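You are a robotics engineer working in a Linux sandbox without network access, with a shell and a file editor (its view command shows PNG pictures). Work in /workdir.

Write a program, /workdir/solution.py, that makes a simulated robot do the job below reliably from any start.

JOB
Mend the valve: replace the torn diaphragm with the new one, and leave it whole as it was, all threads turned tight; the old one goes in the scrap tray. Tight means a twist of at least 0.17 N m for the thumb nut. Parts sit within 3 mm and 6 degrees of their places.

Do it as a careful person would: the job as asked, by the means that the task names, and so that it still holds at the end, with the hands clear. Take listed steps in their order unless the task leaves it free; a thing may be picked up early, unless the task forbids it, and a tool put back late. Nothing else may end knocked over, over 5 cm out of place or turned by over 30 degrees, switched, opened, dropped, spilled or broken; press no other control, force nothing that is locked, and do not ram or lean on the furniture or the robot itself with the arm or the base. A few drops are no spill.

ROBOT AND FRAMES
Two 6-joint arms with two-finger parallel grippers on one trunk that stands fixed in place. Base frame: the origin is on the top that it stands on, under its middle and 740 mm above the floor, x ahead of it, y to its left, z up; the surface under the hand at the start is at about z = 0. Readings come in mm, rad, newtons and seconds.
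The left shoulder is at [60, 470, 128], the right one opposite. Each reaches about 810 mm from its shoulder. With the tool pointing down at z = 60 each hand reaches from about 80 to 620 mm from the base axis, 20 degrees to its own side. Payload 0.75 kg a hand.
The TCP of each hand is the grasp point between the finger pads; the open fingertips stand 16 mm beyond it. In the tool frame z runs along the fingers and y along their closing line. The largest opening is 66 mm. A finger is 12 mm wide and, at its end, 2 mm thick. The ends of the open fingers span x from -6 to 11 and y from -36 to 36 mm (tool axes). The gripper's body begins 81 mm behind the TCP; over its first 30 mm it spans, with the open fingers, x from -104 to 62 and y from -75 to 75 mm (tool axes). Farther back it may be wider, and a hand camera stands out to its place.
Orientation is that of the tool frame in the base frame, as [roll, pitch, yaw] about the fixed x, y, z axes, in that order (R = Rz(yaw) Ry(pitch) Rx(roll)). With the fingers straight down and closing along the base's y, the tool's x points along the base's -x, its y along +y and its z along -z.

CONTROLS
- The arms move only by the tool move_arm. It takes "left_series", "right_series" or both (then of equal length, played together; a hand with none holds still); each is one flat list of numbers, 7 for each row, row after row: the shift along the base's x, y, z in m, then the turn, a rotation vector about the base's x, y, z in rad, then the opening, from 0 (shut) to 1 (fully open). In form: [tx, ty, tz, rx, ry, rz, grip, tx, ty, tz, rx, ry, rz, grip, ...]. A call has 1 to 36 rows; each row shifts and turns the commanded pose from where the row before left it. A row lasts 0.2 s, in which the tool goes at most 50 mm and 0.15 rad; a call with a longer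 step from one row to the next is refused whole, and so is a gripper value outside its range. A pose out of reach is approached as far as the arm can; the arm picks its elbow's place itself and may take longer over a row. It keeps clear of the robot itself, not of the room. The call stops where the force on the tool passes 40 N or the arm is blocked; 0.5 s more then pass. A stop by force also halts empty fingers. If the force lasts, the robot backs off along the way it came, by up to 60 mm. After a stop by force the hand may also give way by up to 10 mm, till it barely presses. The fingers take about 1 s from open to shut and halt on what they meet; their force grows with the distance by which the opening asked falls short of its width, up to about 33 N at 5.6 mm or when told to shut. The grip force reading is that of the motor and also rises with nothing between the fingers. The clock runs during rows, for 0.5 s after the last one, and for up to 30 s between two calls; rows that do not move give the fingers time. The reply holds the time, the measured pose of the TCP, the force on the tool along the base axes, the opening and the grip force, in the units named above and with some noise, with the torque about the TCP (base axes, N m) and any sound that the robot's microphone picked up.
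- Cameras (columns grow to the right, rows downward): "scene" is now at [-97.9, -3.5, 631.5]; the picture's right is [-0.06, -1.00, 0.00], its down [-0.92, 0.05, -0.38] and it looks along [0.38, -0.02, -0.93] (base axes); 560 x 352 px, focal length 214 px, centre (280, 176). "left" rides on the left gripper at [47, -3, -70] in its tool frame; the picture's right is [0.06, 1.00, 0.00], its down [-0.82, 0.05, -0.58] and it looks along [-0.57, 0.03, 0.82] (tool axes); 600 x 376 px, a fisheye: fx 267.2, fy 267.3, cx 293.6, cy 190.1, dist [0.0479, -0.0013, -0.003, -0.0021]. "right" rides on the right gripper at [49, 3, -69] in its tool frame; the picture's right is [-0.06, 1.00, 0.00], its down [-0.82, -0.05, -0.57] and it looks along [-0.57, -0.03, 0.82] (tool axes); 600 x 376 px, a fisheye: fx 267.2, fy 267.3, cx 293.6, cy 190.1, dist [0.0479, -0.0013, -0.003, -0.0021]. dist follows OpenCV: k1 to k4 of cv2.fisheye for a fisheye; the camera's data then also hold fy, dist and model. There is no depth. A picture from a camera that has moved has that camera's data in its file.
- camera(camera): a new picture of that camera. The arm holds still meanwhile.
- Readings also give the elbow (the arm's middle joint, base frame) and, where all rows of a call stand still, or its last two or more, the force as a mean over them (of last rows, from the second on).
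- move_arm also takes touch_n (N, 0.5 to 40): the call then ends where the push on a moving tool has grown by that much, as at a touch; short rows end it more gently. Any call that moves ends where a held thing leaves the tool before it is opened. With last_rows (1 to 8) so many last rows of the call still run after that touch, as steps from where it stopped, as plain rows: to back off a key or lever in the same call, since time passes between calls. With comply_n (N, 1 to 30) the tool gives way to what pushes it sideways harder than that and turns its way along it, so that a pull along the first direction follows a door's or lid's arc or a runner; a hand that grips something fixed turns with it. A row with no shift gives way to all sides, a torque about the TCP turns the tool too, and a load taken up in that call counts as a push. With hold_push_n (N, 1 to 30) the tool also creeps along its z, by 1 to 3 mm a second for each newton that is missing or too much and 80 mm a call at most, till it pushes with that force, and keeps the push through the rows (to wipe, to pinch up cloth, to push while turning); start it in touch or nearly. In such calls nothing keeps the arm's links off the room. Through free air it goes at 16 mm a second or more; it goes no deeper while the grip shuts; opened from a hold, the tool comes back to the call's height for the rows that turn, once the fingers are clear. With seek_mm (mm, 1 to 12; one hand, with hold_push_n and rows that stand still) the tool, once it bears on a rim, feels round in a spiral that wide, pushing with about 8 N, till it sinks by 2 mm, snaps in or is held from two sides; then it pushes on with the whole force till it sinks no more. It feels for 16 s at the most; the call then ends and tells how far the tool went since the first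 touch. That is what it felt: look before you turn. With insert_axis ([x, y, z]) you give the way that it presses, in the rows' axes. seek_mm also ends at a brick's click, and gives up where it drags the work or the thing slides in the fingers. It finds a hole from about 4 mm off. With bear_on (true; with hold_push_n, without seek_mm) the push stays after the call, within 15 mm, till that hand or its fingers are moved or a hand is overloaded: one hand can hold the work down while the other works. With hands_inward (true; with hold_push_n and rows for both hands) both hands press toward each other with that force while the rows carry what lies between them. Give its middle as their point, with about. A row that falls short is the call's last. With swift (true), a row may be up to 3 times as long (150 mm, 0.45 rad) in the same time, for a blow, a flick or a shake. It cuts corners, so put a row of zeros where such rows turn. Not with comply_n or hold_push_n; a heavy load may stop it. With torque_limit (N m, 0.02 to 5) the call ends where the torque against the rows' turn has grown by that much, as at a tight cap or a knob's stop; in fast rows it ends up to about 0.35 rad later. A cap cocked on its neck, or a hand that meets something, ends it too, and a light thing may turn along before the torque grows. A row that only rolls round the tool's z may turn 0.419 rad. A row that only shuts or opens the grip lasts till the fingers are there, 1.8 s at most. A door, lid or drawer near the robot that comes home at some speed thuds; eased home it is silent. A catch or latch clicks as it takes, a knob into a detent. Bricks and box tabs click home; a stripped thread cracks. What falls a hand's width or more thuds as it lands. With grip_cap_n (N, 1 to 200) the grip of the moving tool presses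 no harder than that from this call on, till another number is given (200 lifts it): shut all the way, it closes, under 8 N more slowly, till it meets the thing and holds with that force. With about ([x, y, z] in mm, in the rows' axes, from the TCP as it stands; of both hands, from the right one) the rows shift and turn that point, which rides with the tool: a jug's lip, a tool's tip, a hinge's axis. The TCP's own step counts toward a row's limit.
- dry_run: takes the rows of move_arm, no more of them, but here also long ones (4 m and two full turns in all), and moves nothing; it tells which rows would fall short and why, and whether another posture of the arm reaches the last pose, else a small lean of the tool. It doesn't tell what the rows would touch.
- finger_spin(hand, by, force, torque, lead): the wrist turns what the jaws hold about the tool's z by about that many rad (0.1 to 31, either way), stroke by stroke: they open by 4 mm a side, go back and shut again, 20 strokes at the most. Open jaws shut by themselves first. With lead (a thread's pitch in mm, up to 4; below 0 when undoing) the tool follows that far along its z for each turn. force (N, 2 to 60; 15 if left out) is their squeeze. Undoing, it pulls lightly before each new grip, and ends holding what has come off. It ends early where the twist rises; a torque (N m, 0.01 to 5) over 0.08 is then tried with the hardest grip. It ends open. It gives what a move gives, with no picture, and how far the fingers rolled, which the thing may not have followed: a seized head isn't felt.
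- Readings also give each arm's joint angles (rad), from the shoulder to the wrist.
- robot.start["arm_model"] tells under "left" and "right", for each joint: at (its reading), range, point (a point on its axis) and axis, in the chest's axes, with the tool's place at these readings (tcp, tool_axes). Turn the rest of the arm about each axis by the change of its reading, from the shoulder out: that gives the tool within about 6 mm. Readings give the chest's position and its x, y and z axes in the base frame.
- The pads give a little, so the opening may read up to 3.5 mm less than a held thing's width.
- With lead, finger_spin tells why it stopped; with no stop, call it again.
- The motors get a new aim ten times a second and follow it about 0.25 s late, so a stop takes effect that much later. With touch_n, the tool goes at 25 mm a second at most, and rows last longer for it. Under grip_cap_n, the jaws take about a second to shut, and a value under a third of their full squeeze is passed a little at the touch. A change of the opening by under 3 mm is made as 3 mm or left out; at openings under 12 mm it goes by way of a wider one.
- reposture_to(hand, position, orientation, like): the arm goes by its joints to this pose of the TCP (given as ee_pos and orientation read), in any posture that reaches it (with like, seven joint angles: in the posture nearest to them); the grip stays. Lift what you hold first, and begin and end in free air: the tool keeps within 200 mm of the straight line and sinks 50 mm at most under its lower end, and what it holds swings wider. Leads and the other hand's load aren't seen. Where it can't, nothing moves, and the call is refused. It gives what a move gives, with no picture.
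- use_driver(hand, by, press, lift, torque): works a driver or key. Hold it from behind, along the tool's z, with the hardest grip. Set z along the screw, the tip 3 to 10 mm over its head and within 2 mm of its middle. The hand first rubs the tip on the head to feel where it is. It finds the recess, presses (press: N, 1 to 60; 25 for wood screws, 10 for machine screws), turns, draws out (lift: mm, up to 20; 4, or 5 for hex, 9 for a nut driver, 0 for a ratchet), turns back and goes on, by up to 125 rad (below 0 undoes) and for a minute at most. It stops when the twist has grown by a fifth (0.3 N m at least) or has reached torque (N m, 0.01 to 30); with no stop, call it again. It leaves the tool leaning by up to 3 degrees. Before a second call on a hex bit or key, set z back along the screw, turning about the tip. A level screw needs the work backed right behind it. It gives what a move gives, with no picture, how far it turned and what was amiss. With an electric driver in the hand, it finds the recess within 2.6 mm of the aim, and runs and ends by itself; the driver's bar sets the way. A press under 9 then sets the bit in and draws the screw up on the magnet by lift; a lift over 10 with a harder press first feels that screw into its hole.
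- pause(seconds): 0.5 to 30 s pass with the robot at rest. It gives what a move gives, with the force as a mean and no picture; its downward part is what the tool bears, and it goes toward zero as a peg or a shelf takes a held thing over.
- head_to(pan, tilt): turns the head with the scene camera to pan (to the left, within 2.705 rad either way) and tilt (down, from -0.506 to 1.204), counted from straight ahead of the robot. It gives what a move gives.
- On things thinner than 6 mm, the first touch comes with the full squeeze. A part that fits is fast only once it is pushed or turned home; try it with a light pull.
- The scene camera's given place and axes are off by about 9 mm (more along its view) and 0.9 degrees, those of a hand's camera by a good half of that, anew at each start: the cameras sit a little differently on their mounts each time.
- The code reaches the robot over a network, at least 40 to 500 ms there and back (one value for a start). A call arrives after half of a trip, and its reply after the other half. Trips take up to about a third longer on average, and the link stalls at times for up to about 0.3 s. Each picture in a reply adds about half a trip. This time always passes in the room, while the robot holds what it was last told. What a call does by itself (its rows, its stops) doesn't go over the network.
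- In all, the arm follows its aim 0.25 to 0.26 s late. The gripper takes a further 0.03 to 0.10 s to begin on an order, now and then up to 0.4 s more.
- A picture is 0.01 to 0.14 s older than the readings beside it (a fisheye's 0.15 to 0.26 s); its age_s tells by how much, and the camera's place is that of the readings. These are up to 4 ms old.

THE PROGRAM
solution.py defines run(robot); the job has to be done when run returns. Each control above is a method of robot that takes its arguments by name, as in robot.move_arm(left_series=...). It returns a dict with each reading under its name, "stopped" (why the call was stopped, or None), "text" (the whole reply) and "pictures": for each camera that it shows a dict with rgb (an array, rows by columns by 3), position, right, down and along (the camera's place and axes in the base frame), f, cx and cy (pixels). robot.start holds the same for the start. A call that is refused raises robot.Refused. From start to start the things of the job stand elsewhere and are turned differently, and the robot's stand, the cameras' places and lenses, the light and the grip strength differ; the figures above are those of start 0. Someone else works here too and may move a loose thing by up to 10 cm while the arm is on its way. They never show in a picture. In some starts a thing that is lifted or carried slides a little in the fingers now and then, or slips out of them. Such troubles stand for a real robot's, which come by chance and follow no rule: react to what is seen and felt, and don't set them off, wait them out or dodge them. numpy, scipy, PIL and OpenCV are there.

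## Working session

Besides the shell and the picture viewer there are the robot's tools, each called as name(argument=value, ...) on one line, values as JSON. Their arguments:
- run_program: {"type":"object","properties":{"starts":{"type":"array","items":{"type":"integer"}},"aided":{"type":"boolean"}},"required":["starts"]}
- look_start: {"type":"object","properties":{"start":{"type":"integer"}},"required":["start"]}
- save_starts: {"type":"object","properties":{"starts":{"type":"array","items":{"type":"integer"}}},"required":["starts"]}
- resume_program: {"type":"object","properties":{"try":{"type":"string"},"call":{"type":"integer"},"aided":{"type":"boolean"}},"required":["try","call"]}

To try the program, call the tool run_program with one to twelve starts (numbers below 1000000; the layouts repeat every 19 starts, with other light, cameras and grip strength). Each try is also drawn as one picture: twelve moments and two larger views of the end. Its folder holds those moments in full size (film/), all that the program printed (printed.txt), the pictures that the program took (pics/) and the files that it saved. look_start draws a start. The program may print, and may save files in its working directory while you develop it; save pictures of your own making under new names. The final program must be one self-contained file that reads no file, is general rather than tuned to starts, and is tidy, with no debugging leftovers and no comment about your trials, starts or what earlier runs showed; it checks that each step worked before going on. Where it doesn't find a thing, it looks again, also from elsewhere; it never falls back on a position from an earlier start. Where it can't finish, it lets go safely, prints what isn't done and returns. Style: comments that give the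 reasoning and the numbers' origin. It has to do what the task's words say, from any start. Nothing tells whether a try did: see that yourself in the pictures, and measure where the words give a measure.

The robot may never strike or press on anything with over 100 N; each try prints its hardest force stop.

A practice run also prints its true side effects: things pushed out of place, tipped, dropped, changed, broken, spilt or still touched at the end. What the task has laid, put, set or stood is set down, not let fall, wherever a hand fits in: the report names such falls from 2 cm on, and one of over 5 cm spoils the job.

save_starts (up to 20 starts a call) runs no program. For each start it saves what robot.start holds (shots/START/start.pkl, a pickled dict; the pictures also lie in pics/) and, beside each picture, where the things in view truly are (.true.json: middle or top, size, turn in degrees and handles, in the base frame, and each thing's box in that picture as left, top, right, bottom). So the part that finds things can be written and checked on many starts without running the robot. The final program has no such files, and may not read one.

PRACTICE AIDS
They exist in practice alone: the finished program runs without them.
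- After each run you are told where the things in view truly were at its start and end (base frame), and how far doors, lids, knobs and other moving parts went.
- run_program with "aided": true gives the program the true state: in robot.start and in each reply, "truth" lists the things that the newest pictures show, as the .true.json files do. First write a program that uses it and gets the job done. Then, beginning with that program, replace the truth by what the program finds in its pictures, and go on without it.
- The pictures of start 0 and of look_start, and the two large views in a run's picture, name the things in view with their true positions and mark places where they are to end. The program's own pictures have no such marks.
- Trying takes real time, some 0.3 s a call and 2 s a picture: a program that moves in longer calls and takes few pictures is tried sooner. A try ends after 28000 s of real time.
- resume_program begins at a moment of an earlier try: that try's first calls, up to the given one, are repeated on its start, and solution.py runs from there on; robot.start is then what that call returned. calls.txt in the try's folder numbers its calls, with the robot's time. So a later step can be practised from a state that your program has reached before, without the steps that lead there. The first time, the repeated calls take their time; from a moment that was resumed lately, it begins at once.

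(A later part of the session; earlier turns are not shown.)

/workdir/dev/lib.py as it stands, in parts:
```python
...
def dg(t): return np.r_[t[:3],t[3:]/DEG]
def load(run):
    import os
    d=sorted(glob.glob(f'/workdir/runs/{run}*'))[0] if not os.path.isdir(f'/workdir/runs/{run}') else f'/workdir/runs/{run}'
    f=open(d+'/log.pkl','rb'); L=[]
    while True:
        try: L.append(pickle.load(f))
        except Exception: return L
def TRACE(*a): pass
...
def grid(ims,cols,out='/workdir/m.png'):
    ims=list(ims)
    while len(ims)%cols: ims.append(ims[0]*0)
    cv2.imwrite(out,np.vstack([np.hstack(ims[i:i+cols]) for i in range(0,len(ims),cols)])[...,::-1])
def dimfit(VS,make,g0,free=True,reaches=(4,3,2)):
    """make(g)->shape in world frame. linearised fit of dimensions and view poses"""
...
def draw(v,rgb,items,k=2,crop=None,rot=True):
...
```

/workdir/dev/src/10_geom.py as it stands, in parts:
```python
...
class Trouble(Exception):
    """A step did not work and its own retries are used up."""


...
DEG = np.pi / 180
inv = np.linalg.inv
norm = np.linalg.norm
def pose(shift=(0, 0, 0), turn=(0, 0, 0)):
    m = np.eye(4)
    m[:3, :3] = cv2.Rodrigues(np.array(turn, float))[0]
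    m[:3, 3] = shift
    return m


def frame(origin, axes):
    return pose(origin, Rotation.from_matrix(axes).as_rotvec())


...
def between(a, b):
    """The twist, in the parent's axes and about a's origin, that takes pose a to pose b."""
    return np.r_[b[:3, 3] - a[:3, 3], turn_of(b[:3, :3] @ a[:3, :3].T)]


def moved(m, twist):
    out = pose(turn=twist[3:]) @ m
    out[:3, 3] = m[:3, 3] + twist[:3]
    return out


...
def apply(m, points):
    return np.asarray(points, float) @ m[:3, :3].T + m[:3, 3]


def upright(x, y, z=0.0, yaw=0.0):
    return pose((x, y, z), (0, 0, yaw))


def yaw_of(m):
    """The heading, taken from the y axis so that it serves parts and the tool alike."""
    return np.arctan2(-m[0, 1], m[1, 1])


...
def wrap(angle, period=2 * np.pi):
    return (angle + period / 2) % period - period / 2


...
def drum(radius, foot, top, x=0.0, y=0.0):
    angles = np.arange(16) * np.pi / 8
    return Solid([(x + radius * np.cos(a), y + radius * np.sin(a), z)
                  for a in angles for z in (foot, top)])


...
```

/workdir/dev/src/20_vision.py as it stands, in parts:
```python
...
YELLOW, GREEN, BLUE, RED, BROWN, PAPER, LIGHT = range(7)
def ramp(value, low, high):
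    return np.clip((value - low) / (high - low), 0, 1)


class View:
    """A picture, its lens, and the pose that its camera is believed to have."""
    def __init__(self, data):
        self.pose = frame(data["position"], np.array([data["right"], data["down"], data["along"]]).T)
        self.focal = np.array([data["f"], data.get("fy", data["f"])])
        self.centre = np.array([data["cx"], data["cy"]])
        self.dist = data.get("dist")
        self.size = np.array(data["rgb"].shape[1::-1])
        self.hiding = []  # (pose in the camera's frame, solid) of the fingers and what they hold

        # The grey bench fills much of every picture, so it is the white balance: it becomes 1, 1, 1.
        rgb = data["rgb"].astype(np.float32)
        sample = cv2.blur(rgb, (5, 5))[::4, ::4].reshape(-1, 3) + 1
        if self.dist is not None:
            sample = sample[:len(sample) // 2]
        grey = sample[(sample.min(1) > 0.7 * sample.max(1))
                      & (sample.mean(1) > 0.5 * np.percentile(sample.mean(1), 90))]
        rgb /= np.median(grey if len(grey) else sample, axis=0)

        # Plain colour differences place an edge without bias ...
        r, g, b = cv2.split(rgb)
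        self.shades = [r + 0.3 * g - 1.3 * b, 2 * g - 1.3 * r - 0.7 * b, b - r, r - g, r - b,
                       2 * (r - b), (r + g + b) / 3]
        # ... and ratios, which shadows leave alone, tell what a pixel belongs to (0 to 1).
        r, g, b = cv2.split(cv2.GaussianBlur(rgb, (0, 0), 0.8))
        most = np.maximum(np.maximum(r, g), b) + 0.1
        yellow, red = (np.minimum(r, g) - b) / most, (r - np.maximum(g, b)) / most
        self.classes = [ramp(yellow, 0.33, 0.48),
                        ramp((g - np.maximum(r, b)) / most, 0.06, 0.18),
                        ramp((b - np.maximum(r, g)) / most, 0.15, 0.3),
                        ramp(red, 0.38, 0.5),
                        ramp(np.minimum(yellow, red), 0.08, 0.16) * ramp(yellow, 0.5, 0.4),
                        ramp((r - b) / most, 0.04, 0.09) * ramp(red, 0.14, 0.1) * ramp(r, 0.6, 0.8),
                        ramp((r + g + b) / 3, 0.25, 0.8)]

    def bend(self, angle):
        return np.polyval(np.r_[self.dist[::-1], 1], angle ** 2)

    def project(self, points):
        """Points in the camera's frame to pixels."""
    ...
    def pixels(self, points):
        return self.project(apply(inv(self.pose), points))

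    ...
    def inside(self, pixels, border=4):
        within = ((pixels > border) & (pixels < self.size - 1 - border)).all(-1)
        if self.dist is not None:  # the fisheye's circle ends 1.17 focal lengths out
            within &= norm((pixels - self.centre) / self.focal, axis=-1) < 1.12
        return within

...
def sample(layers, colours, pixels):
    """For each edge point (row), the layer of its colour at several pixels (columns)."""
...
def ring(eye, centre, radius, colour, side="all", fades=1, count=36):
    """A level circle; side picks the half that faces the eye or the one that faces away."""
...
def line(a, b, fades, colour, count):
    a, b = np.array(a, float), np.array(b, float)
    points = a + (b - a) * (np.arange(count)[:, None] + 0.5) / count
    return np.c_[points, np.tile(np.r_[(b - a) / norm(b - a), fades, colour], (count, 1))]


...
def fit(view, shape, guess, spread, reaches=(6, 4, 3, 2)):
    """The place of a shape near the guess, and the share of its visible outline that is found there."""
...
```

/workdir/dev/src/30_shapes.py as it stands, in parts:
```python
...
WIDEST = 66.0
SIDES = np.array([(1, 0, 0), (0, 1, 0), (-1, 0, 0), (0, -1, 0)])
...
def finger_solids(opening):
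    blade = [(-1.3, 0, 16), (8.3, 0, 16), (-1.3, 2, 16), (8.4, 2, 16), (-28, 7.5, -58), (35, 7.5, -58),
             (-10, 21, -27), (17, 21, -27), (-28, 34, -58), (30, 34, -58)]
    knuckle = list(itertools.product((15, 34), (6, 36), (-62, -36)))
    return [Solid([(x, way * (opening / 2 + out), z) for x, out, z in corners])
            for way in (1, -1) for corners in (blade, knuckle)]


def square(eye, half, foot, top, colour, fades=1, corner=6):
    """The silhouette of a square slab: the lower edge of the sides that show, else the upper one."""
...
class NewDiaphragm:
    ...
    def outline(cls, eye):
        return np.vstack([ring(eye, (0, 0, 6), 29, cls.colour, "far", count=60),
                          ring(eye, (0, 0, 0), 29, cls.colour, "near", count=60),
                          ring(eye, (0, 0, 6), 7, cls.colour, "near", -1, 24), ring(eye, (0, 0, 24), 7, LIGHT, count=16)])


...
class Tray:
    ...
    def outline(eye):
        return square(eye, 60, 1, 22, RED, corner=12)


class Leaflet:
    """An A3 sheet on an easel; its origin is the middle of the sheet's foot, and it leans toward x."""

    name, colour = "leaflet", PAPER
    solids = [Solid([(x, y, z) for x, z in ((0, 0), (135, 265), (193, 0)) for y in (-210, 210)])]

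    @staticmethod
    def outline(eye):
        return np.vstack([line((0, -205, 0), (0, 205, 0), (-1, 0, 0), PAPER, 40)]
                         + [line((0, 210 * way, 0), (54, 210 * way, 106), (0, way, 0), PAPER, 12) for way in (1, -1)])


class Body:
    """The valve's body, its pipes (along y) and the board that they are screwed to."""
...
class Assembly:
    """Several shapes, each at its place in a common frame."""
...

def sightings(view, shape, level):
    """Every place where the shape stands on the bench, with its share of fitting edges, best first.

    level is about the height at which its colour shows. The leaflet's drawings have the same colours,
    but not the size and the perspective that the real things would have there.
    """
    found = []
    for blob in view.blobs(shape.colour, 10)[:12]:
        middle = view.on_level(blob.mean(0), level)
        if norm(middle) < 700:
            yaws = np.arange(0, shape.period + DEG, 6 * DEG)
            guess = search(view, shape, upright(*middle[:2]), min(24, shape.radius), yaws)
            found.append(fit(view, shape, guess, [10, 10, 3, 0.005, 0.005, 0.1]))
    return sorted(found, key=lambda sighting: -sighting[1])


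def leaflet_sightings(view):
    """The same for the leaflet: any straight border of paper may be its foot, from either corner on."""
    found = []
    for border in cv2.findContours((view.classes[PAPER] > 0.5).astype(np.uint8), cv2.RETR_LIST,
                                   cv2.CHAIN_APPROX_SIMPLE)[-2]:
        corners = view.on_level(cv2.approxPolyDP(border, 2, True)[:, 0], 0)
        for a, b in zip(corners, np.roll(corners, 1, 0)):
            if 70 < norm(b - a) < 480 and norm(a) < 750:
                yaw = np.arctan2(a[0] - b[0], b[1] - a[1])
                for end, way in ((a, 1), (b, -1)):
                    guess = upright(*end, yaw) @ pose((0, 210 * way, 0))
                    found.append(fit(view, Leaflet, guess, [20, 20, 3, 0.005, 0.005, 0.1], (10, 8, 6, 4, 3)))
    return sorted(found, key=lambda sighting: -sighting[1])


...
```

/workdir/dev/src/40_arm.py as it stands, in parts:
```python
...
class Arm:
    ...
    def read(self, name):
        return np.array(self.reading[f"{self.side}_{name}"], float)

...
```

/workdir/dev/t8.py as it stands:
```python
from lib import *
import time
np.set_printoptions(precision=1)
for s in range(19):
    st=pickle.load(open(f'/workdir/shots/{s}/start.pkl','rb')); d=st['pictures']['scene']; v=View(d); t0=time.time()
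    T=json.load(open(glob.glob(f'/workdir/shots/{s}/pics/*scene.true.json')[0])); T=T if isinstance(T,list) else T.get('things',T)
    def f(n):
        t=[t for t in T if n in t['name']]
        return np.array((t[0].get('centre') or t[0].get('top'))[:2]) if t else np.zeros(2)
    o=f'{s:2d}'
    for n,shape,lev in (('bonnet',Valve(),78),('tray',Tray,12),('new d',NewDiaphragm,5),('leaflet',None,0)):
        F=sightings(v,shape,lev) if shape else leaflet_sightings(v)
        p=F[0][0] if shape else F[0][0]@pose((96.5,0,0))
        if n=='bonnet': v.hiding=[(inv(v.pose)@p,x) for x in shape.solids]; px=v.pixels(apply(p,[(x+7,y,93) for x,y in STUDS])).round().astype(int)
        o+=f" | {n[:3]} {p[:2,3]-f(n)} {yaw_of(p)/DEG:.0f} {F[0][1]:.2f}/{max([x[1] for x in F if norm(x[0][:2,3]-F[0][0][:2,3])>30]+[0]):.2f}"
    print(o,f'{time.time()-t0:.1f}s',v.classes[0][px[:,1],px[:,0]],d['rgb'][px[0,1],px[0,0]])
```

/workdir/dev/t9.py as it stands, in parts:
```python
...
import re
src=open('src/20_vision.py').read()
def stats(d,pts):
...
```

```bash
cd /workdir/dev; python3 - <<'EOF'
s=open('src/20_vision.py').read()
a=s.index('        # Plain colour differences'); b=s.index('    def bend')
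s=s[:a]+'''        # Plain colour differences place an edge without bias ...
        r, g, b = cv2.split(rgb)
        self.shades = [r + 0.3 * g - 1.3 * b, 2 * g - 1.3 * r - 0.7 * b, b - r, (r - g) / (r + 0.1), r - b,
                       r, (r + g + b) / 3]
        # ... and ratios, which shadows leave alone, tell what a pixel belongs to (0 to 1). Yellowness
        # and redness are 0.40 and 0.13 on brass, 0.25 and 0.22 on wood, 0.09 and 0.05 on the paper.
        r, g, b = cv2.split(cv2.GaussianBlur(rgb, (0, 0), 0.8))
        most = np.maximum(np.maximum(r, g), b) + 0.1
        yellowness, redness = (np.minimum(r, g) - b) / most, (r - np.maximum(g, b)) / most
        brass = ramp(yellowness - abs(redness), 0.1, 0.2)
        self.classes = [brass,
                        ramp((g - np.maximum(r, b)) / most, 0.06, 0.18),
                        ramp((b - np.maximum(r, g)) / most, 0.15, 0.3),
                        ramp(redness, 0.3, 0.45),
                        ramp(np.minimum(yellowness, redness), 0.07, 0.12) * (1 - brass),
                        ramp((r - b) / most, 0.04, 0.08) * ramp(redness, 0.14, 0.1) * ramp(r, 0.95, 1.1),
                        ramp((r + g + b) / 3, 0.25, 0.8)]
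        self.bare = (abs(r - b) + abs(r - g) < 0.2 * most) & (g > 0.5) & (self.classes[PAPER] < 0.5)

'''+s[b:]
open('src/20_vision.py','w').write(s)
s=open('src/30_shapes.py').read()
s=s.replace('''                    found.append(fit(view, Leaflet, guess, [20, 20, 3, 0.005, 0.005, 0.1], (10, 8, 6, 4, 3)))
''','''                    place, share = fit(view, Leaflet, guess, [20, 20, 3, 0.005, 0.005, 0.1], (10, 8, 6, 4, 3))
                    sheet = view.pixels(apply(place, Leaflet.sheet))
                    paper = sample(view.classes, np.array([PAPER]), sheet[None])[0] * view.inside(sheet)
                    found.append((place, share * min(1, paper.mean() / 0.6)))  # drawings cover the rest
''')
s=s.replace('''for y in (-210, 210)])]

    @staticmethod''','''for y in (-210, 210)])]
    sheet = [(135 * k, y, 265 * k) for k in np.linspace(0.03, 0.4, 6) for y in range(-200, 201, 20)]

    @staticmethod''')
open('src/30_shapes.py','w').write(s)
EOF
python3 t8.py | cut -c1-175
cat > t7.py <<'EOF'
from lib import *
L=load('011'); VS=[];RG=[]
for i,e in enumerate(L):
    if e[1]=='pose':
        d=L[i-1][3]['pictures']['left']; v=View(d); v.pose=e[2]; v.hiding=[(inv(e[3]),s) for s in finger_solids(66)]
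        p,sh=fit(v,OpenBody,upright(260,100),[4,4,4,.02,.02,.02]); v.hiding+=[(inv(v.pose)@p,s) for s in Body.solids]; v.pose=upright(260,100)@inv(p)@v.pose
        F=sightings(v,Tray,12); print(sh,[(f[0][:3,3],yaw_of(f[0])/DEG,f[1]) for f in F[:1]],[(f[0][:3,3],round(f[1],2)) for f in sightings(v,Nut,12) if f[1]>.3],[(f[0][:3,3],round(f[1],2)) for f in sightings(v,NewDiaphragm,5) if f[1]>.3])
        if F and F[0][1]>.3: VS.append((v,d['rgb'],F[0][0]))
ims=[]
for v,r,p in VS[:4]:
    c=(np.array([600,376])-v.pixels(p[:3,3])).clip((90,60),(510,316)); ims.append(cv2.resize(draw(v,r,[(Tray,p)],k=3,crop=(c[0]-90,c[1]-60,c[0]+90,c[1]+60)),(540,360)))
grid(ims,2)
EOF
python3 t7.py
```

```text
 0 | bon [-9.6 -3.1] -0 0.84/0.13 | tra [-9.2 -0.7] 36 0.62/0.00 | new [-9.1 -6.1] 0 0.77/0.00 | lea [-6.8 -4.1] -2 1.00/0.48 2.3s [1. 1. 1. 1.] [195 177 105]
 1 | bon [-1.7 -6.6] 0 0.87/0.13 | tra [ 1.8 -9.1] 60 1.00/0.00 | new [-2.1 -6.8] 0 1.00/0.00 | lea [ 1.  -5.8] 13 1.00/0.53 2.2s [1. 1. 1. 1.] [174 157  73]
 2 | bon [-8.5  0.6] 0 0.89/0.12 | tra [-4.9 -0.3] 0 1.00/0.00 | new [-8.5  0.9] 0 1.00/0.00 | lea [-7.4  1.4] 3 1.00/0.52 2.5s [1. 1. 1. 1.] [167 150  73]
 3 | bon [ 7.7 -7.9] 0 0.81/0.09 | tra [ 9.6 -8. ] -0 1.00/0.00 | new [ 9.1 -8.3] 0 0.96/0.00 | lea [296.7 803.9] -17 0.80/0.73 0.9s [1. 1. 1. 1.] [255 241 132]
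 4 | bon [-8.5 -6.5] -180 0.84/0.40 | tra [ -2.2 -11.2] 0 1.00/0.00 | new [-3.3 -7. ] 0 0.99/0.00 | lea [-6.3 -5.4] -5 0.84/0.80 3.4s [1. 1. 1. 1.] [168 134  52]
 5 | bon [15.5 -9.1] -1 0.85/0.15 | tra [ 16.  -10.5] -1 1.00/0.00 | new [16.3 -9.2] 0 0.85/0.52 | lea [ 18.7 -11.5] 2 1.00/0.61 2.3s [1. 1. 1. 1.] [172 133  60]
 6 | bon [ 3.8 -0.9] -180 0.87/0.16 | tra [4.4 2.6] 47 0.50/0.00 | new [ 2.9 -3.2] 0 0.83/0.00 | lea [3.  3.2] -2 0.81/0.76 3.4s [1. 1. 1. 1.] [204 171  84]
 7 | bon [-4.9 13.6] -180 0.89/0.11 | tra [-0.7 10.8] 0 1.00/0.00 | new [-2.7 14.8] 0 1.00/0.00 | lea [-3.2 15.1] 2 0.95/0.74 2.8s [1. 1. 1. 1.] [140 117  44]
 8 | bon [0.9 5.6] 1 0.82/0.11 | tra [ 6.5 -4.3] 0 1.00/0.00 | new [8.1 0.2] 0 1.00/0.00 | lea [23.  -0.3] -6 0.83/0.71 2.3s [1. 1. 1. 1.] [158 134  67]
 9 | bon [-3.4  9.7] -180 0.89/0.11 | tra [-0.6  7.5] 0 1.00/0.00 | new [-2.4  8.9] 0 0.98/0.56 | lea [-2.9 10.5] 9 0.98/0.67 3.3s [1. 1. 1. 1.] [175 139  58]
10 | bon [ 5.  -4.5] -0 0.88/0.14 | tra [ 8.8 -9.1] -0 1.00/0.00 | new [ 9.1 -6.6] 0 1.00/0.58 | lea [ 8.9 -5.6] -10 0.94/0.76 2.2s [1. 1. 1. 1.] [223 194  81]
11 | bon [ 0.7 -9.7] 179 0.85/0.19 | tra [  1.  -10.1] 83 1.00/0.00 | new [  4.2 -11.8] 0 0.95/0.00 | lea [  4.5 -14.8] -1 0.94/0.42 2.4s [1. 1. 1. 1.] [143 108  39]
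12 | bon [-3.5  8.3] -1 0.87/0.12 | tra [-5.5  7. ] 89 1.00/0.00 | new [-6.1  8.9] 0 0.95/0.00 | lea [-2.   4.7] -0 1.00/0.67 2.4s [0.8 1.  1.  1. ] [134 112  66]
13 | bon [-6.3  4.9] -180 0.89/0.25 | tra [-5.1  3. ] 15 1.00/0.00 | new [-3.5  4.1] 0 1.00/0.43 | lea [-3.7  5.6] -5 0.80/0.48 3.5s [1. 1. 1. 1.] [186 146  55]
14 | bon [ -4.9 -14.6] -0 0.91/0.23 | tra [ -4.7 -15.2] -0 1.00/0.00 | new [ -5.4 -14.7] 0 0.99/0.00 | lea [-158.    36.6] 170 0.97/0.92 2.8s [1. 1. 1. 1.] [141 117  54]
15 | bon [-6.5 20.8] 1 0.86/0.16 | tra [ 0.7 19.3] 79 1.00/0.00 | new [-4.7 24.8] 0 0.97/0.00 | lea [-5.9 25.3] 5 0.97/0.55 2.4s [1. 1. 1. 1.] [145 130  74]
16 | bon [-0.5 16.5] 0 0.89/0.12 | tra [ 3.6 15. ] 0 1.00/0.00 | new [ 4.8 19.2] 0 0.96/0.00 | lea [ 3.  18.8] 1 0.95/0.64 2.7s [1. 1. 1. 1.] [158 132  65]
17 | bon [-18.3  15.2] 1 0.88/0.11 | tra [-10.   10.7] 1 1.00/0.00 | new [-10.   14.2] 0 1.00/0.00 | lea [-17.   20.1] -1 0.88/0.67 2.6s [1. 1. 1. 1.] [170 154  79]
18 | bon [-9.7 -7. ] -0 0.88/0.13 | tra [-8.9 -7.3] 0 1.00/0.00 | new [-10.4  -6.6] 0 1.00/0.49 | lea [-8.9 -7.2] 7 1.00/0.74 2.6s [1. 1. 1. 1.] [210 188 102]
0.9215686274509803 [(array([ 225.88, -154.88,   -7.83]), np.float64(35.47470637389306), np.float64(1.0))] [(array([ 38.39, 230.05,  -1.33]), np.float64(1.0)), (array([ 29.12, 159.03,  -1.8 ]), np.float64(1.0))] [(array([141.74, 216.67,  -3.97]), np.float64(0.82))]
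0.8 [(array([ 227.55, -149.08,   -3.08]), np.float64(35.109754182705245), np.float64(1.0))] [(array([110.58, 288.99,  -1.63]), np.float64(1.0)), (array([ 39.35, 298.75,  -1.07]), np.float64(0.96))] [(array([136.79, 218.78,  -8.79]), np.float64(0.88))]
0.744 [(array([ 232.02, -173.2 ,    0.  ]), np.float64(-0.0), 0.0)] [(array([548.29, -77.59,   1.31]), np.float64(0.38)), (array([449.52, -28.96,  -1.53]), np.float64(0.35))] []
0.7701149425287356 [(array([ 227.17, -146.04,   -0.06]), np.float64(35.80343798544048), np.float64(1.0))] [(array([110.42, 290.07,  -0.25]), np.float64(1.0)), (array([668.45, 143.2 ,   0.51]), np.float64(0.48)), (array([613.85, 189.65,   0.08]), np.float64(0.43)), (array([566.26, 124.88,  -0.57]), np.float64(0.37)), (array([586.99, -59.78,   2.  ]), np.float64(0.33))] [(array([142.56, 220.16,  -5.45]), np.float64(0.88))]
0.7925531914893617 [(array([ 259.95, -149.36,    0.  ]), np.float64(24.0), np.float64(0.0))] [(array([ 39.48, 229.91,   0.5 ]), np.float64(1.0)), (array([109.89, 291.9 ,  -2.76]), np.float64(0.98)), (array([ 37.99, 300.81,  -0.88]), np.float64(0.98)), (array([590.88, 156.04,  -1.18]), np.float64(0.37))] [(array([141.5 , 221.45,  -7.3 ]), np.float64(0.89))]
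0.8172043010752689 [(array([ 226.07, -152.4 ,   -5.77]), np.float64(35.28310234635922), np.float64(1.0))] [(array([ 30.83, 159.45,  -0.72]), np.float64(1.0)), (array([596.51, 104.6 ,  -0.45]), np.float64(0.41))] []
```

View /workdir/m.png

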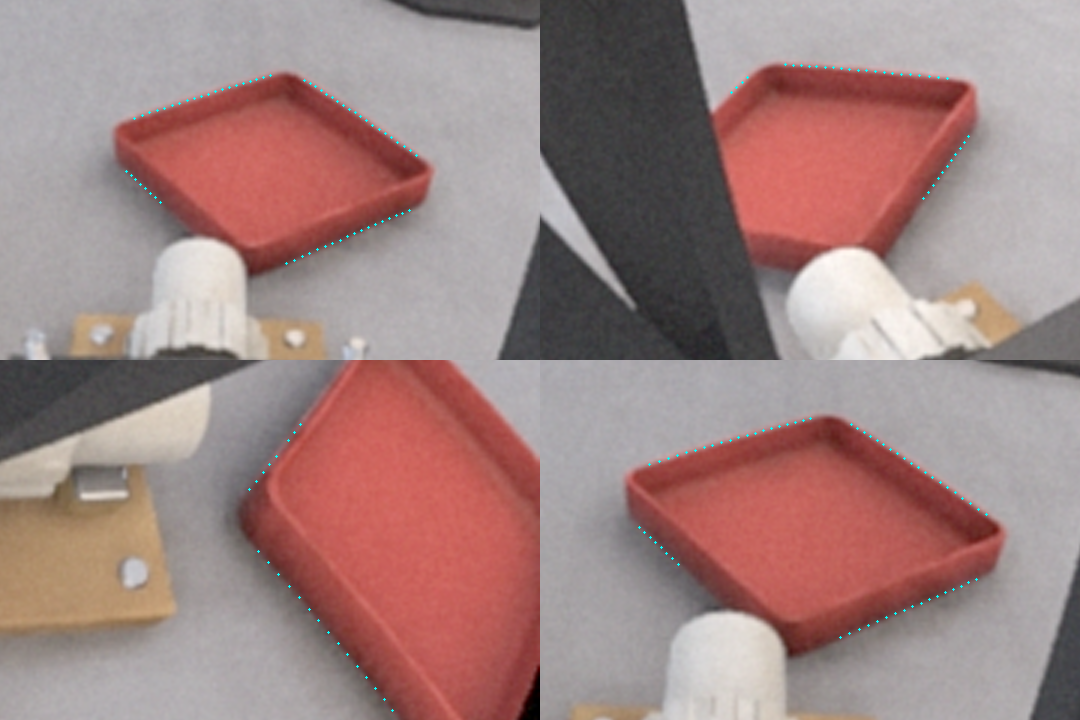

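```bash
cd /workdir/dev; cat > t7.py <<'EOF'
from lib import *
S={}
for s in range(19):
    T=json.load(open(glob.glob(f'/workdir/shots/{s}/pics/*scene.true.json')[0])); T=T if isinstance(T,list) else T.get('things',T)
    for t in T: S.setdefault(t['name'],set()).add(tuple(t.get('size',())))
print(S)
L=load('011'); VS=[];RG=[]
for i,e in enumerate(L):
    if e[1]=='pose':
        d=L[i-1][3]['pictures']['left']; v=View(d); v.pose=e[2]; v.hiding=[(inv(e[3]),s) for s in finger_solids(66)]
        p,sh=fit(v,OpenBody,upright(260,100),[4,4,4,.02,.02,.02]); v.pose=upright(260,100)@inv(p)@v.pose; VS.append(v); RG.append(d['rgb'])
def make(g):
    class T:
        solids=[]
        outline=staticmethod(lambda eye: np.vstack([line(m-a,m+a,out,RED,20) for out in SIDES for m in [g['hf']*out if eye@out>60 else g['ht']*out+(0,0,22)] for a in [46*np.cross(out,(0,0,1))]]))
    class D:
        solids=[drum(7,6,24)]
        outline=staticmethod(lambda eye: np.vstack([ring(eye,(0,0,6),g['rt'],BLUE,'far',count=60),ring(eye,(0,0,0),g['rb'],BLUE,'near',count=60),ring(eye,(0,0,24),g['rs'],LIGHT,count=16)]))
    return Assembly([(OpenBody,upright(260,100)),(T,upright(g['tx'],g['ty'],0,g['ta'])),(D,upright(g['dx'],g['dy'])),(Nut,upright(39,300)),(Nut,upright(39,230)),(Nut,upright(111,289)),(Nut,upright(31,159))])
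g=dimfit(VS,make,dict(hf=59,ht=59,rt=29,rb=29,rs=7,tx=227,ty=-143,ta=36*DEG,dx=143,dy=216),reaches=(4,3,2,2))
ims=[]
for s in (0,6,1):
    st=pickle.load(open(f'/workdir/shots/{s}/start.pkl','rb')); d=st['pictures']['scene']; v=View(d)
    for shape in (Tray,NewDiaphragm):
        p=sightings(v,shape,10)[0][0]; c=v.pixels(p[:3,3]).astype(int); r=36 if shape is Tray else 18; ims.append(draw(v,d['rgb'],[(shape,p)],k=144//r,crop=(c[0]-r,c[1]-r,c[0]+r,c[1]+r),rot=False))
grid(ims,6)
EOF
python3 t7.py
```

```text
{'new diaphragm': {(58.0, 58.0, 24.0)}, 'valve bonnet': {(108.0, 108.0, 72.0)}, 'thumb nut': {(25.0, 25.0, 15.0)}, 'scrap tray': {(104.0, 104.0), (120.0, 120.0, 22.0)}, 'leaflet': {(420.0, 193.0, 265.0)}}
{'hf': 57.2, 'ht': 57.11, 'rt': 28.28, 'rb': 26.82, 'rs': 6.9, 'tx': 227.67, 'ty': -142.98, 'ta': 0.62, 'dx': 143.53, 'dy': 216.2} 0.17944184071323124
```

View /workdir/m.png

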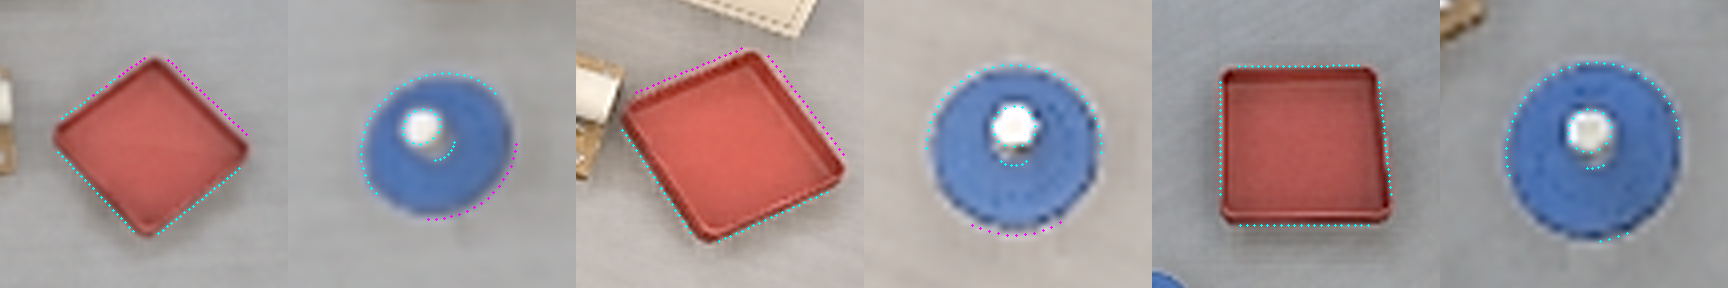

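```bash
cd /workdir/dev; python3 - <<'EOF'
s=open('src/30_shapes.py').read()
s=s.replace("square(eye, 60, 1, 22, RED, corner=12)","square(eye, 57.2, 0, 22, RED, corner=11)")
s=s.replace('(0, 0, 6), 29, cls.colour, "far"','(0, 0, 6), 28.4, cls.colour, "far"').replace('(0, 0, 0), 29, cls.colour, "near"','(0, 0, 2), 28.4, cls.colour, "near"')
s=s.replace("def sightings(view, shape, level):","def sightings(view, shape, level, spread=(10, 10, 3, 0.005, 0.005, 0.1)):").replace("guess, [10, 10, 3, 0.005, 0.005, 0.1]))","guess, spread, (8, 6, 4, 3, 2)))")
open('src/30_shapes.py','w').write(s)
EOF
cat > src/40_arm.py <<'EOF'
# -------------------------------------------------------------------- arms

JOINTS = [0, 1, 3, 4, 5, 6]  # the third of the seven readings is a fixed joint
# Friction, from creeping each joint to and fro (rad): how far the command must lead before the
# joint follows, and how far off it lands once it has broken loose.
SLACK = np.array([3, 10, 6, 4, 5, 3]) * 1e-3
SCATTER = np.array([1, 3, 1.6, 2.5, 2.5, 2]) * 1e-3
STILL = np.zeros(6)
FINE = np.array([0.5, 0.5, 1.2, 0.7 * DEG, 0.7 * DEG, 0.7 * DEG])
WRIST = (0, 0, -200)  # in the tool frame
STRETCH = 588.0  # from shoulder to wrist; at 606 mm the elbow would be straight
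MOST_ROLL = 162 * DEG  # the last joint's stop comes at 166 degrees


class Arm:
    """One arm. Its poses are true ones: the readings plus the errors that its camera has shown."""

    def __init__(self, robot, side):
        self.robot, self.side, self.reading = robot, side, robot.start
        model = robot.start["arm_model"][side]
        chest = frame(robot.start["chest position"], np.array(robot.start["chest axes"]).T)
        self.zero = np.array(model["at"])[JOINTS]
        self.limits = np.array(model["range"])[JOINTS]
        self.points = apply(chest, model["point"])[JOINTS]
        axes = np.array(model["axis"])[JOINTS] @ chest[:3, :3].T
        self.axes = axes / norm(axes, axis=1, keepdims=True)
        self.zero_tool = chest @ frame(model["tcp"], np.array(model["tool_axes"]).T)
        self.shoulder = self.points[1]
        self.given_mount = inv(self.read_pose()) @ View(robot.start["pictures"][side]).pose
        self.mount = self.given_mount
        self.fixes = []  # (joint readings, true tool pose) from each good look at the valve
        self.joint_error = np.zeros(6)
        self.stand_error = np.zeros(6)
        self.local_error = np.zeros(6)  # what the nearest fix showed beyond these two
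        self.opening = WIDEST
        self.load, self.hold = None, None  # the thing in the fingers, and its pose in the tool frame
        self.lead = np.zeros(6)  # where in its slack each joint's command is thought to be
        self.joints = self.zero
        # The robot starts commanded straight down and sags by under a degree from there.
        self.commanded_axis = np.array([0.0, 0.0, -1.0])
        self.note(robot.start)

    def read(self, name):
        return np.array(self.reading[f"{self.side}_{name}"], float)

    def read_pose(self):
        return pose(self.read("ee_pos"), Rotation.from_euler("xyz", self.read("orientation")).as_rotvec())

    def note(self, reply):
        self.reading = reply
        self.joints = self.solve(self.read_pose(), self.read("joint angles")[JOINTS])
        axis = self.read_pose()[:3, 2]
        if reply.get("stopped") or norm(axis - self.commanded_axis) > 0.08:  # a stop resets the command
            self.commanded_axis, self.lead = axis, np.zeros(6)
        return reply.get("stopped")

    def chain(self, joints):
        """The tool's pose and the Jacobian at these joint angles."""
        link, axes, points = np.eye(4), [], []
        for axis, point, angle in zip(self.axes, self.points, joints - self.zero):
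            axes.append(link[:3, :3] @ axis)
            points.append(apply(link, point))
            link = link @ pose(point, axis * angle) @ pose(-point)
        tool = link @ self.zero_tool
        return tool, np.c_[np.cross(axes, tool[:3, 3] - points), axes].T

    def solve(self, target, joints):
        """The joint angles near these that give the pose, or come closest to it."""
        weight = np.array([1, 1, 1, 200, 200, 200])
        for _ in range(40):
            tool, jacobian = self.chain(joints)
            error, jacobian = between(tool, target) * weight, jacobian * weight[:, None]
            if norm(error) < 0.01:
                break
            step = np.linalg.solve(jacobian.T @ jacobian + 20 * np.eye(6), jacobian.T @ error)
            joints = joints + step / max(1, abs(step).max() / 0.4)
        return joints

    def modelled(self, joints):
        return moved(self.chain(joints + self.joint_error)[0], self.stand_error)

    @property
    def tool(self):
        return moved(self.modelled(self.joints), self.local_error)

    def learn(self, true_tool):
        """Fit an offset of each joint and a shift of the stand to all the fixes so far."""
        self.fixes = [fix for fix in self.fixes if norm(fix[0] - self.joints) > 0.1] + [(self.joints, true_tool)]
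        expected = np.array([0.03, 0.02, 0.02, 0.05, 0.05, 0.05, 15, 15, 5])
        noise = np.array([0.7, 0.7, 0.7, 0.005, 0.005, 0.005])
        for _ in range(2):
            errors = np.r_[self.joint_error, self.stand_error[:3]]
            slopes = [np.c_[self.chain(joints + self.joint_error)[1], np.eye(6, 3)] / noise[:, None]
                      for joints, _ in self.fixes]
            misfits = [between(self.modelled(joints), tool) / noise for joints, tool in self.fixes]
            errors += np.linalg.lstsq(np.vstack(slopes + [np.diag(1 / expected)]),
                                      np.concatenate(misfits + [-errors / expected]), rcond=None)[0]
            self.joint_error, self.stand_error = errors[:6], np.r_[errors[6:], 0, 0, 0]
        self.recall(self.joints)

    def recall(self, joints):
        if self.fixes:
            joints, tool = min(self.fixes, key=lambda fix: norm((fix[0] - joints) * (3, 3, 3, 1, 1, 1)))
            self.local_error = between(self.modelled(joints), tool)

    def bearing(self, point):
        return np.arctan2(point[1] - self.shoulder[1], point[0] - self.shoulder[0])

    def heading(self, tool):
        """The tool's yaw, counted so that it is continuous over the wrist's range."""
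        bearing = self.bearing(apply(tool, WRIST))
        return bearing + wrap(yaw_of(tool) - bearing)

    def posture(self, target):
        """The joint readings at which the tool would truly be at the target."""
        bearing = self.bearing(apply(target, WRIST))
        waist = self.zero[0] + self.axes[0, 2] * wrap(bearing - self.bearing(apply(self.zero_tool, WRIST)))
        roll = -np.sign(self.axes[5] @ self.zero_tool[:3, 2]) * (self.heading(target) - bearing)
        target = moved(target, -self.stand_error - self.local_error)
        return self.solve(target, np.array([waist, 0.3, 1.3, 0, 1.4, roll])) - self.joint_error

    def within_reach(self, target):
        """The pose, drawn in toward the shoulder as far as the arm's length needs."""
        arm = apply(target, WRIST) - self.shoulder - self.stand_error[:3]
        excess = 1 - np.sqrt(max(STRETCH ** 2 - arm[2] ** 2, 0)) / norm(arm[:2])
        return pose(-max(excess, 0) * arm * (1, 1, 0)) @ target

    def reaches(self, target):
        arm = apply(target, WRIST) - self.shoulder - self.stand_error[:3]
        if norm(arm) > STRETCH or norm(arm[:2]) < 170:
            return False
        joints = self.posture(target)
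        return abs(joints[5]) < MOST_ROLL and (abs(joints - self.limits.mean(1)) < np.ptp(self.limits, 1) / 2 - 0.1).all()

    def path(self, start, end, pace):
        """Poses along a straight line, pace mm and at most the allowed 0.15 rad apart."""
        spin = self.heading(end) - self.heading(start)
        way = between(moved(start, np.r_[0, 0, 0, 0, 0, spin]), end)
        count = int(max(norm(way[:3]) / pace, (abs(spin) + norm(way[3:])) / 0.145)) + 1
        own_tilt = end[:3, :3].T @ way[3:]
        return [moved(start, np.r_[way[:3], 0, 0, spin] * k) @ pose(turn=own_tilt * k)
                for k in np.linspace(0, 1, count + 1)]

    def play(self, twists, **options):
        """One move_arm call with a row for each twist; gives the reason if it was stopped."""
        for twist in twists:
            self.commanded_axis = apply(pose(turn=twist[3:]), self.commanded_axis)
        rows = [np.r_[twist[:3] / 1000, twist[3:], self.opening / WIDEST] for twist in twists]
        stopped = self.note(self.robot.move_arm(**{f"{self.side}_series": np.concatenate(rows).tolist()}, **options))
        if self.load:
            self.load.place = self.tool @ self.hold
            if self.read("width") < 3:
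                thing, self.load = self.load, None
                raise Slipped(f"the {thing.shape.name} slipped out of the fingers")
        return stopped

    def grip(self, opening):
        self.opening = opening
        self.play([STILL] * 2)
        return float(self.read("width"))

    def roll(self, angle, step=0.41):
        """Rows that turn the last joint alone, anticlockwise seen from above."""
        count = int(abs(angle) / step) + 1
        return [np.r_[0, 0, 0, -self.commanded_axis * angle / count]] * count

    def shift(self, change, pace):
        """Move the command by these joint angles, along a straight line, pace mm a row."""
        path = self.path(self.chain(self.joints)[0], self.chain(self.joints + change)[0], pace)
        twists = [between(a, b) for a, b in zip(path, path[1:])] + [STILL]  # pictures are 0.26 s old
        self.lead = np.clip(self.lead + change, -SLACK, SLACK)
        return any(self.play(twists[first:first + 36]) for first in range(0, len(twists), 36))

    def past_slack(self, change, chosen):
        return change + 0.7 * (np.sign(change) * SLACK - self.lead) * chosen

    def go(self, target, pace=30):
        change = self.posture(target) - self.joints
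        if self.shift(self.past_slack(change, abs(change) > SLACK), pace):
            raise Trouble(f"the {self.side} arm was stopped: {self.reading['stopped']}")

    def settle(self, target, tolerance=FINE, tries=12):
        """Nudge the tool onto the target, moving only those joints that help more than they scatter."""
        for attempt in range(tries + 1):
            error = between(self.tool, target) / tolerance
            if abs(error).max() < 1 or attempt == tries:
                break
            jacobian = self.chain(self.joints)[1] / tolerance[:, None]
            plans = []
            for chosen in np.array(list(itertools.product((False, True), repeat=6))[1:]):
                change = np.zeros(6)
                change[chosen] = np.linalg.lstsq(jacobian[:, chosen], error, rcond=None)[0]
                cost = ((error - jacobian @ change) ** 2).sum() + 0.5 * ((jacobian * SCATTER)[:, chosen] ** 2).sum()
                plans.append((cost, self.past_slack(change, chosen)))
            # Free joints show up to 7 N of friction; more means that the hand bears on something.
            if self.shift(min(plans, key=lambda plan: plan[0])[1], 10) or norm(self.read("wrist_force")) > 12:
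                break
        TRACE("settle", attempt, dg(error * tolerance))
        return abs(error).max() < 1

    def lower(self, free, most):
        """Sink by most mm, or till something bears the hand once it has sunk by free mm.

        The shoulder is about level with the work, so turning it alone moves the fingers straight
        down, while the other joints stay stuck where they were settled.
        """
        top, force = self.tool[2, 3], self.read("wrist_force")[2]
        for _ in range(int(most / 2) + 10):
            sunk, push = top - self.tool[2, 3], self.read("wrist_force")[2] - force
            TRACE("  lower", sunk, push, self.tool[:2, 3])
            # Taking up the shoulder's friction reads as about 5 N.
            if sunk > most or push > (9 if sunk > free else 22):
                break
            if self.shift(np.eye(6)[1] * -2 / self.chain(self.joints)[1][2, 1], 10):
                break
        return top - self.tool[2, 3]

    def look(self):
        view = View(self.robot.camera(camera=self.side)["pictures"][self.side])
        view.pose = self.tool @ self.mount
        view.fingers = view.hiding = [(inv(self.mount), solid) for solid in finger_solids(self.read("width"))]
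        return view


EOF
python3 - <<'EOF'
s=open('/workdir/dev/src/10_geom.py').read()
s=s.replace('''    """A step did not work and its own retries are used up."""
''','''    """A step did not work."""


class Slipped(Trouble):
    """The fingers have lost what they held."""
''')
open('/workdir/dev/src/10_geom.py','w').write(s)
s=open('/workdir/dev/src/20_vision.py').read()
s=s.replace("self.hiding = []  # (pose in the camera's frame, solid) of the fingers and what they hold","self.fingers, self.hiding = [], []  # (pose in the camera's frame, solid) of what is in the way")
open('/workdir/dev/src/20_vision.py','w').write(s)
EOF
python3 - <<'EOF'
import pickle,numpy as np
st=pickle.load(open('/workdir/shots/0/start.pkl','rb')); print(st['arm_model']['left']['range']); print([k for k in st if 'allow' in k], [st[k] for k in st if 'allow' in k])
import sys; sys.path.insert(0,'/workdir/dev')
from lib import *
L=load('011'); o=[(e[3]['left_joint angles'][6],e[3].get("left joints allow a turn about the tool's z of")) for e in L if e[1]=='move_arm']; print(sorted(o,key=lambda x:x[0])[:2],sorted(o,key=lambda x:x[0])[-2:])
EOF
```

```text
[[-3.05433, 3.05433], [-1.81514, 1.22173], [0.0, 0.0], [0.03491, 3.10669], [-3.05433, 3.05433], [-1.8326, 2.19911], [-3.05433, 3.05433]]
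[] []
[(-2.92, [0.0, -5.934]), (-2.915, [0.0, -5.934])] [(2.705, [5.76, -0.349]), (2.709, [5.76, -0.349])]
```

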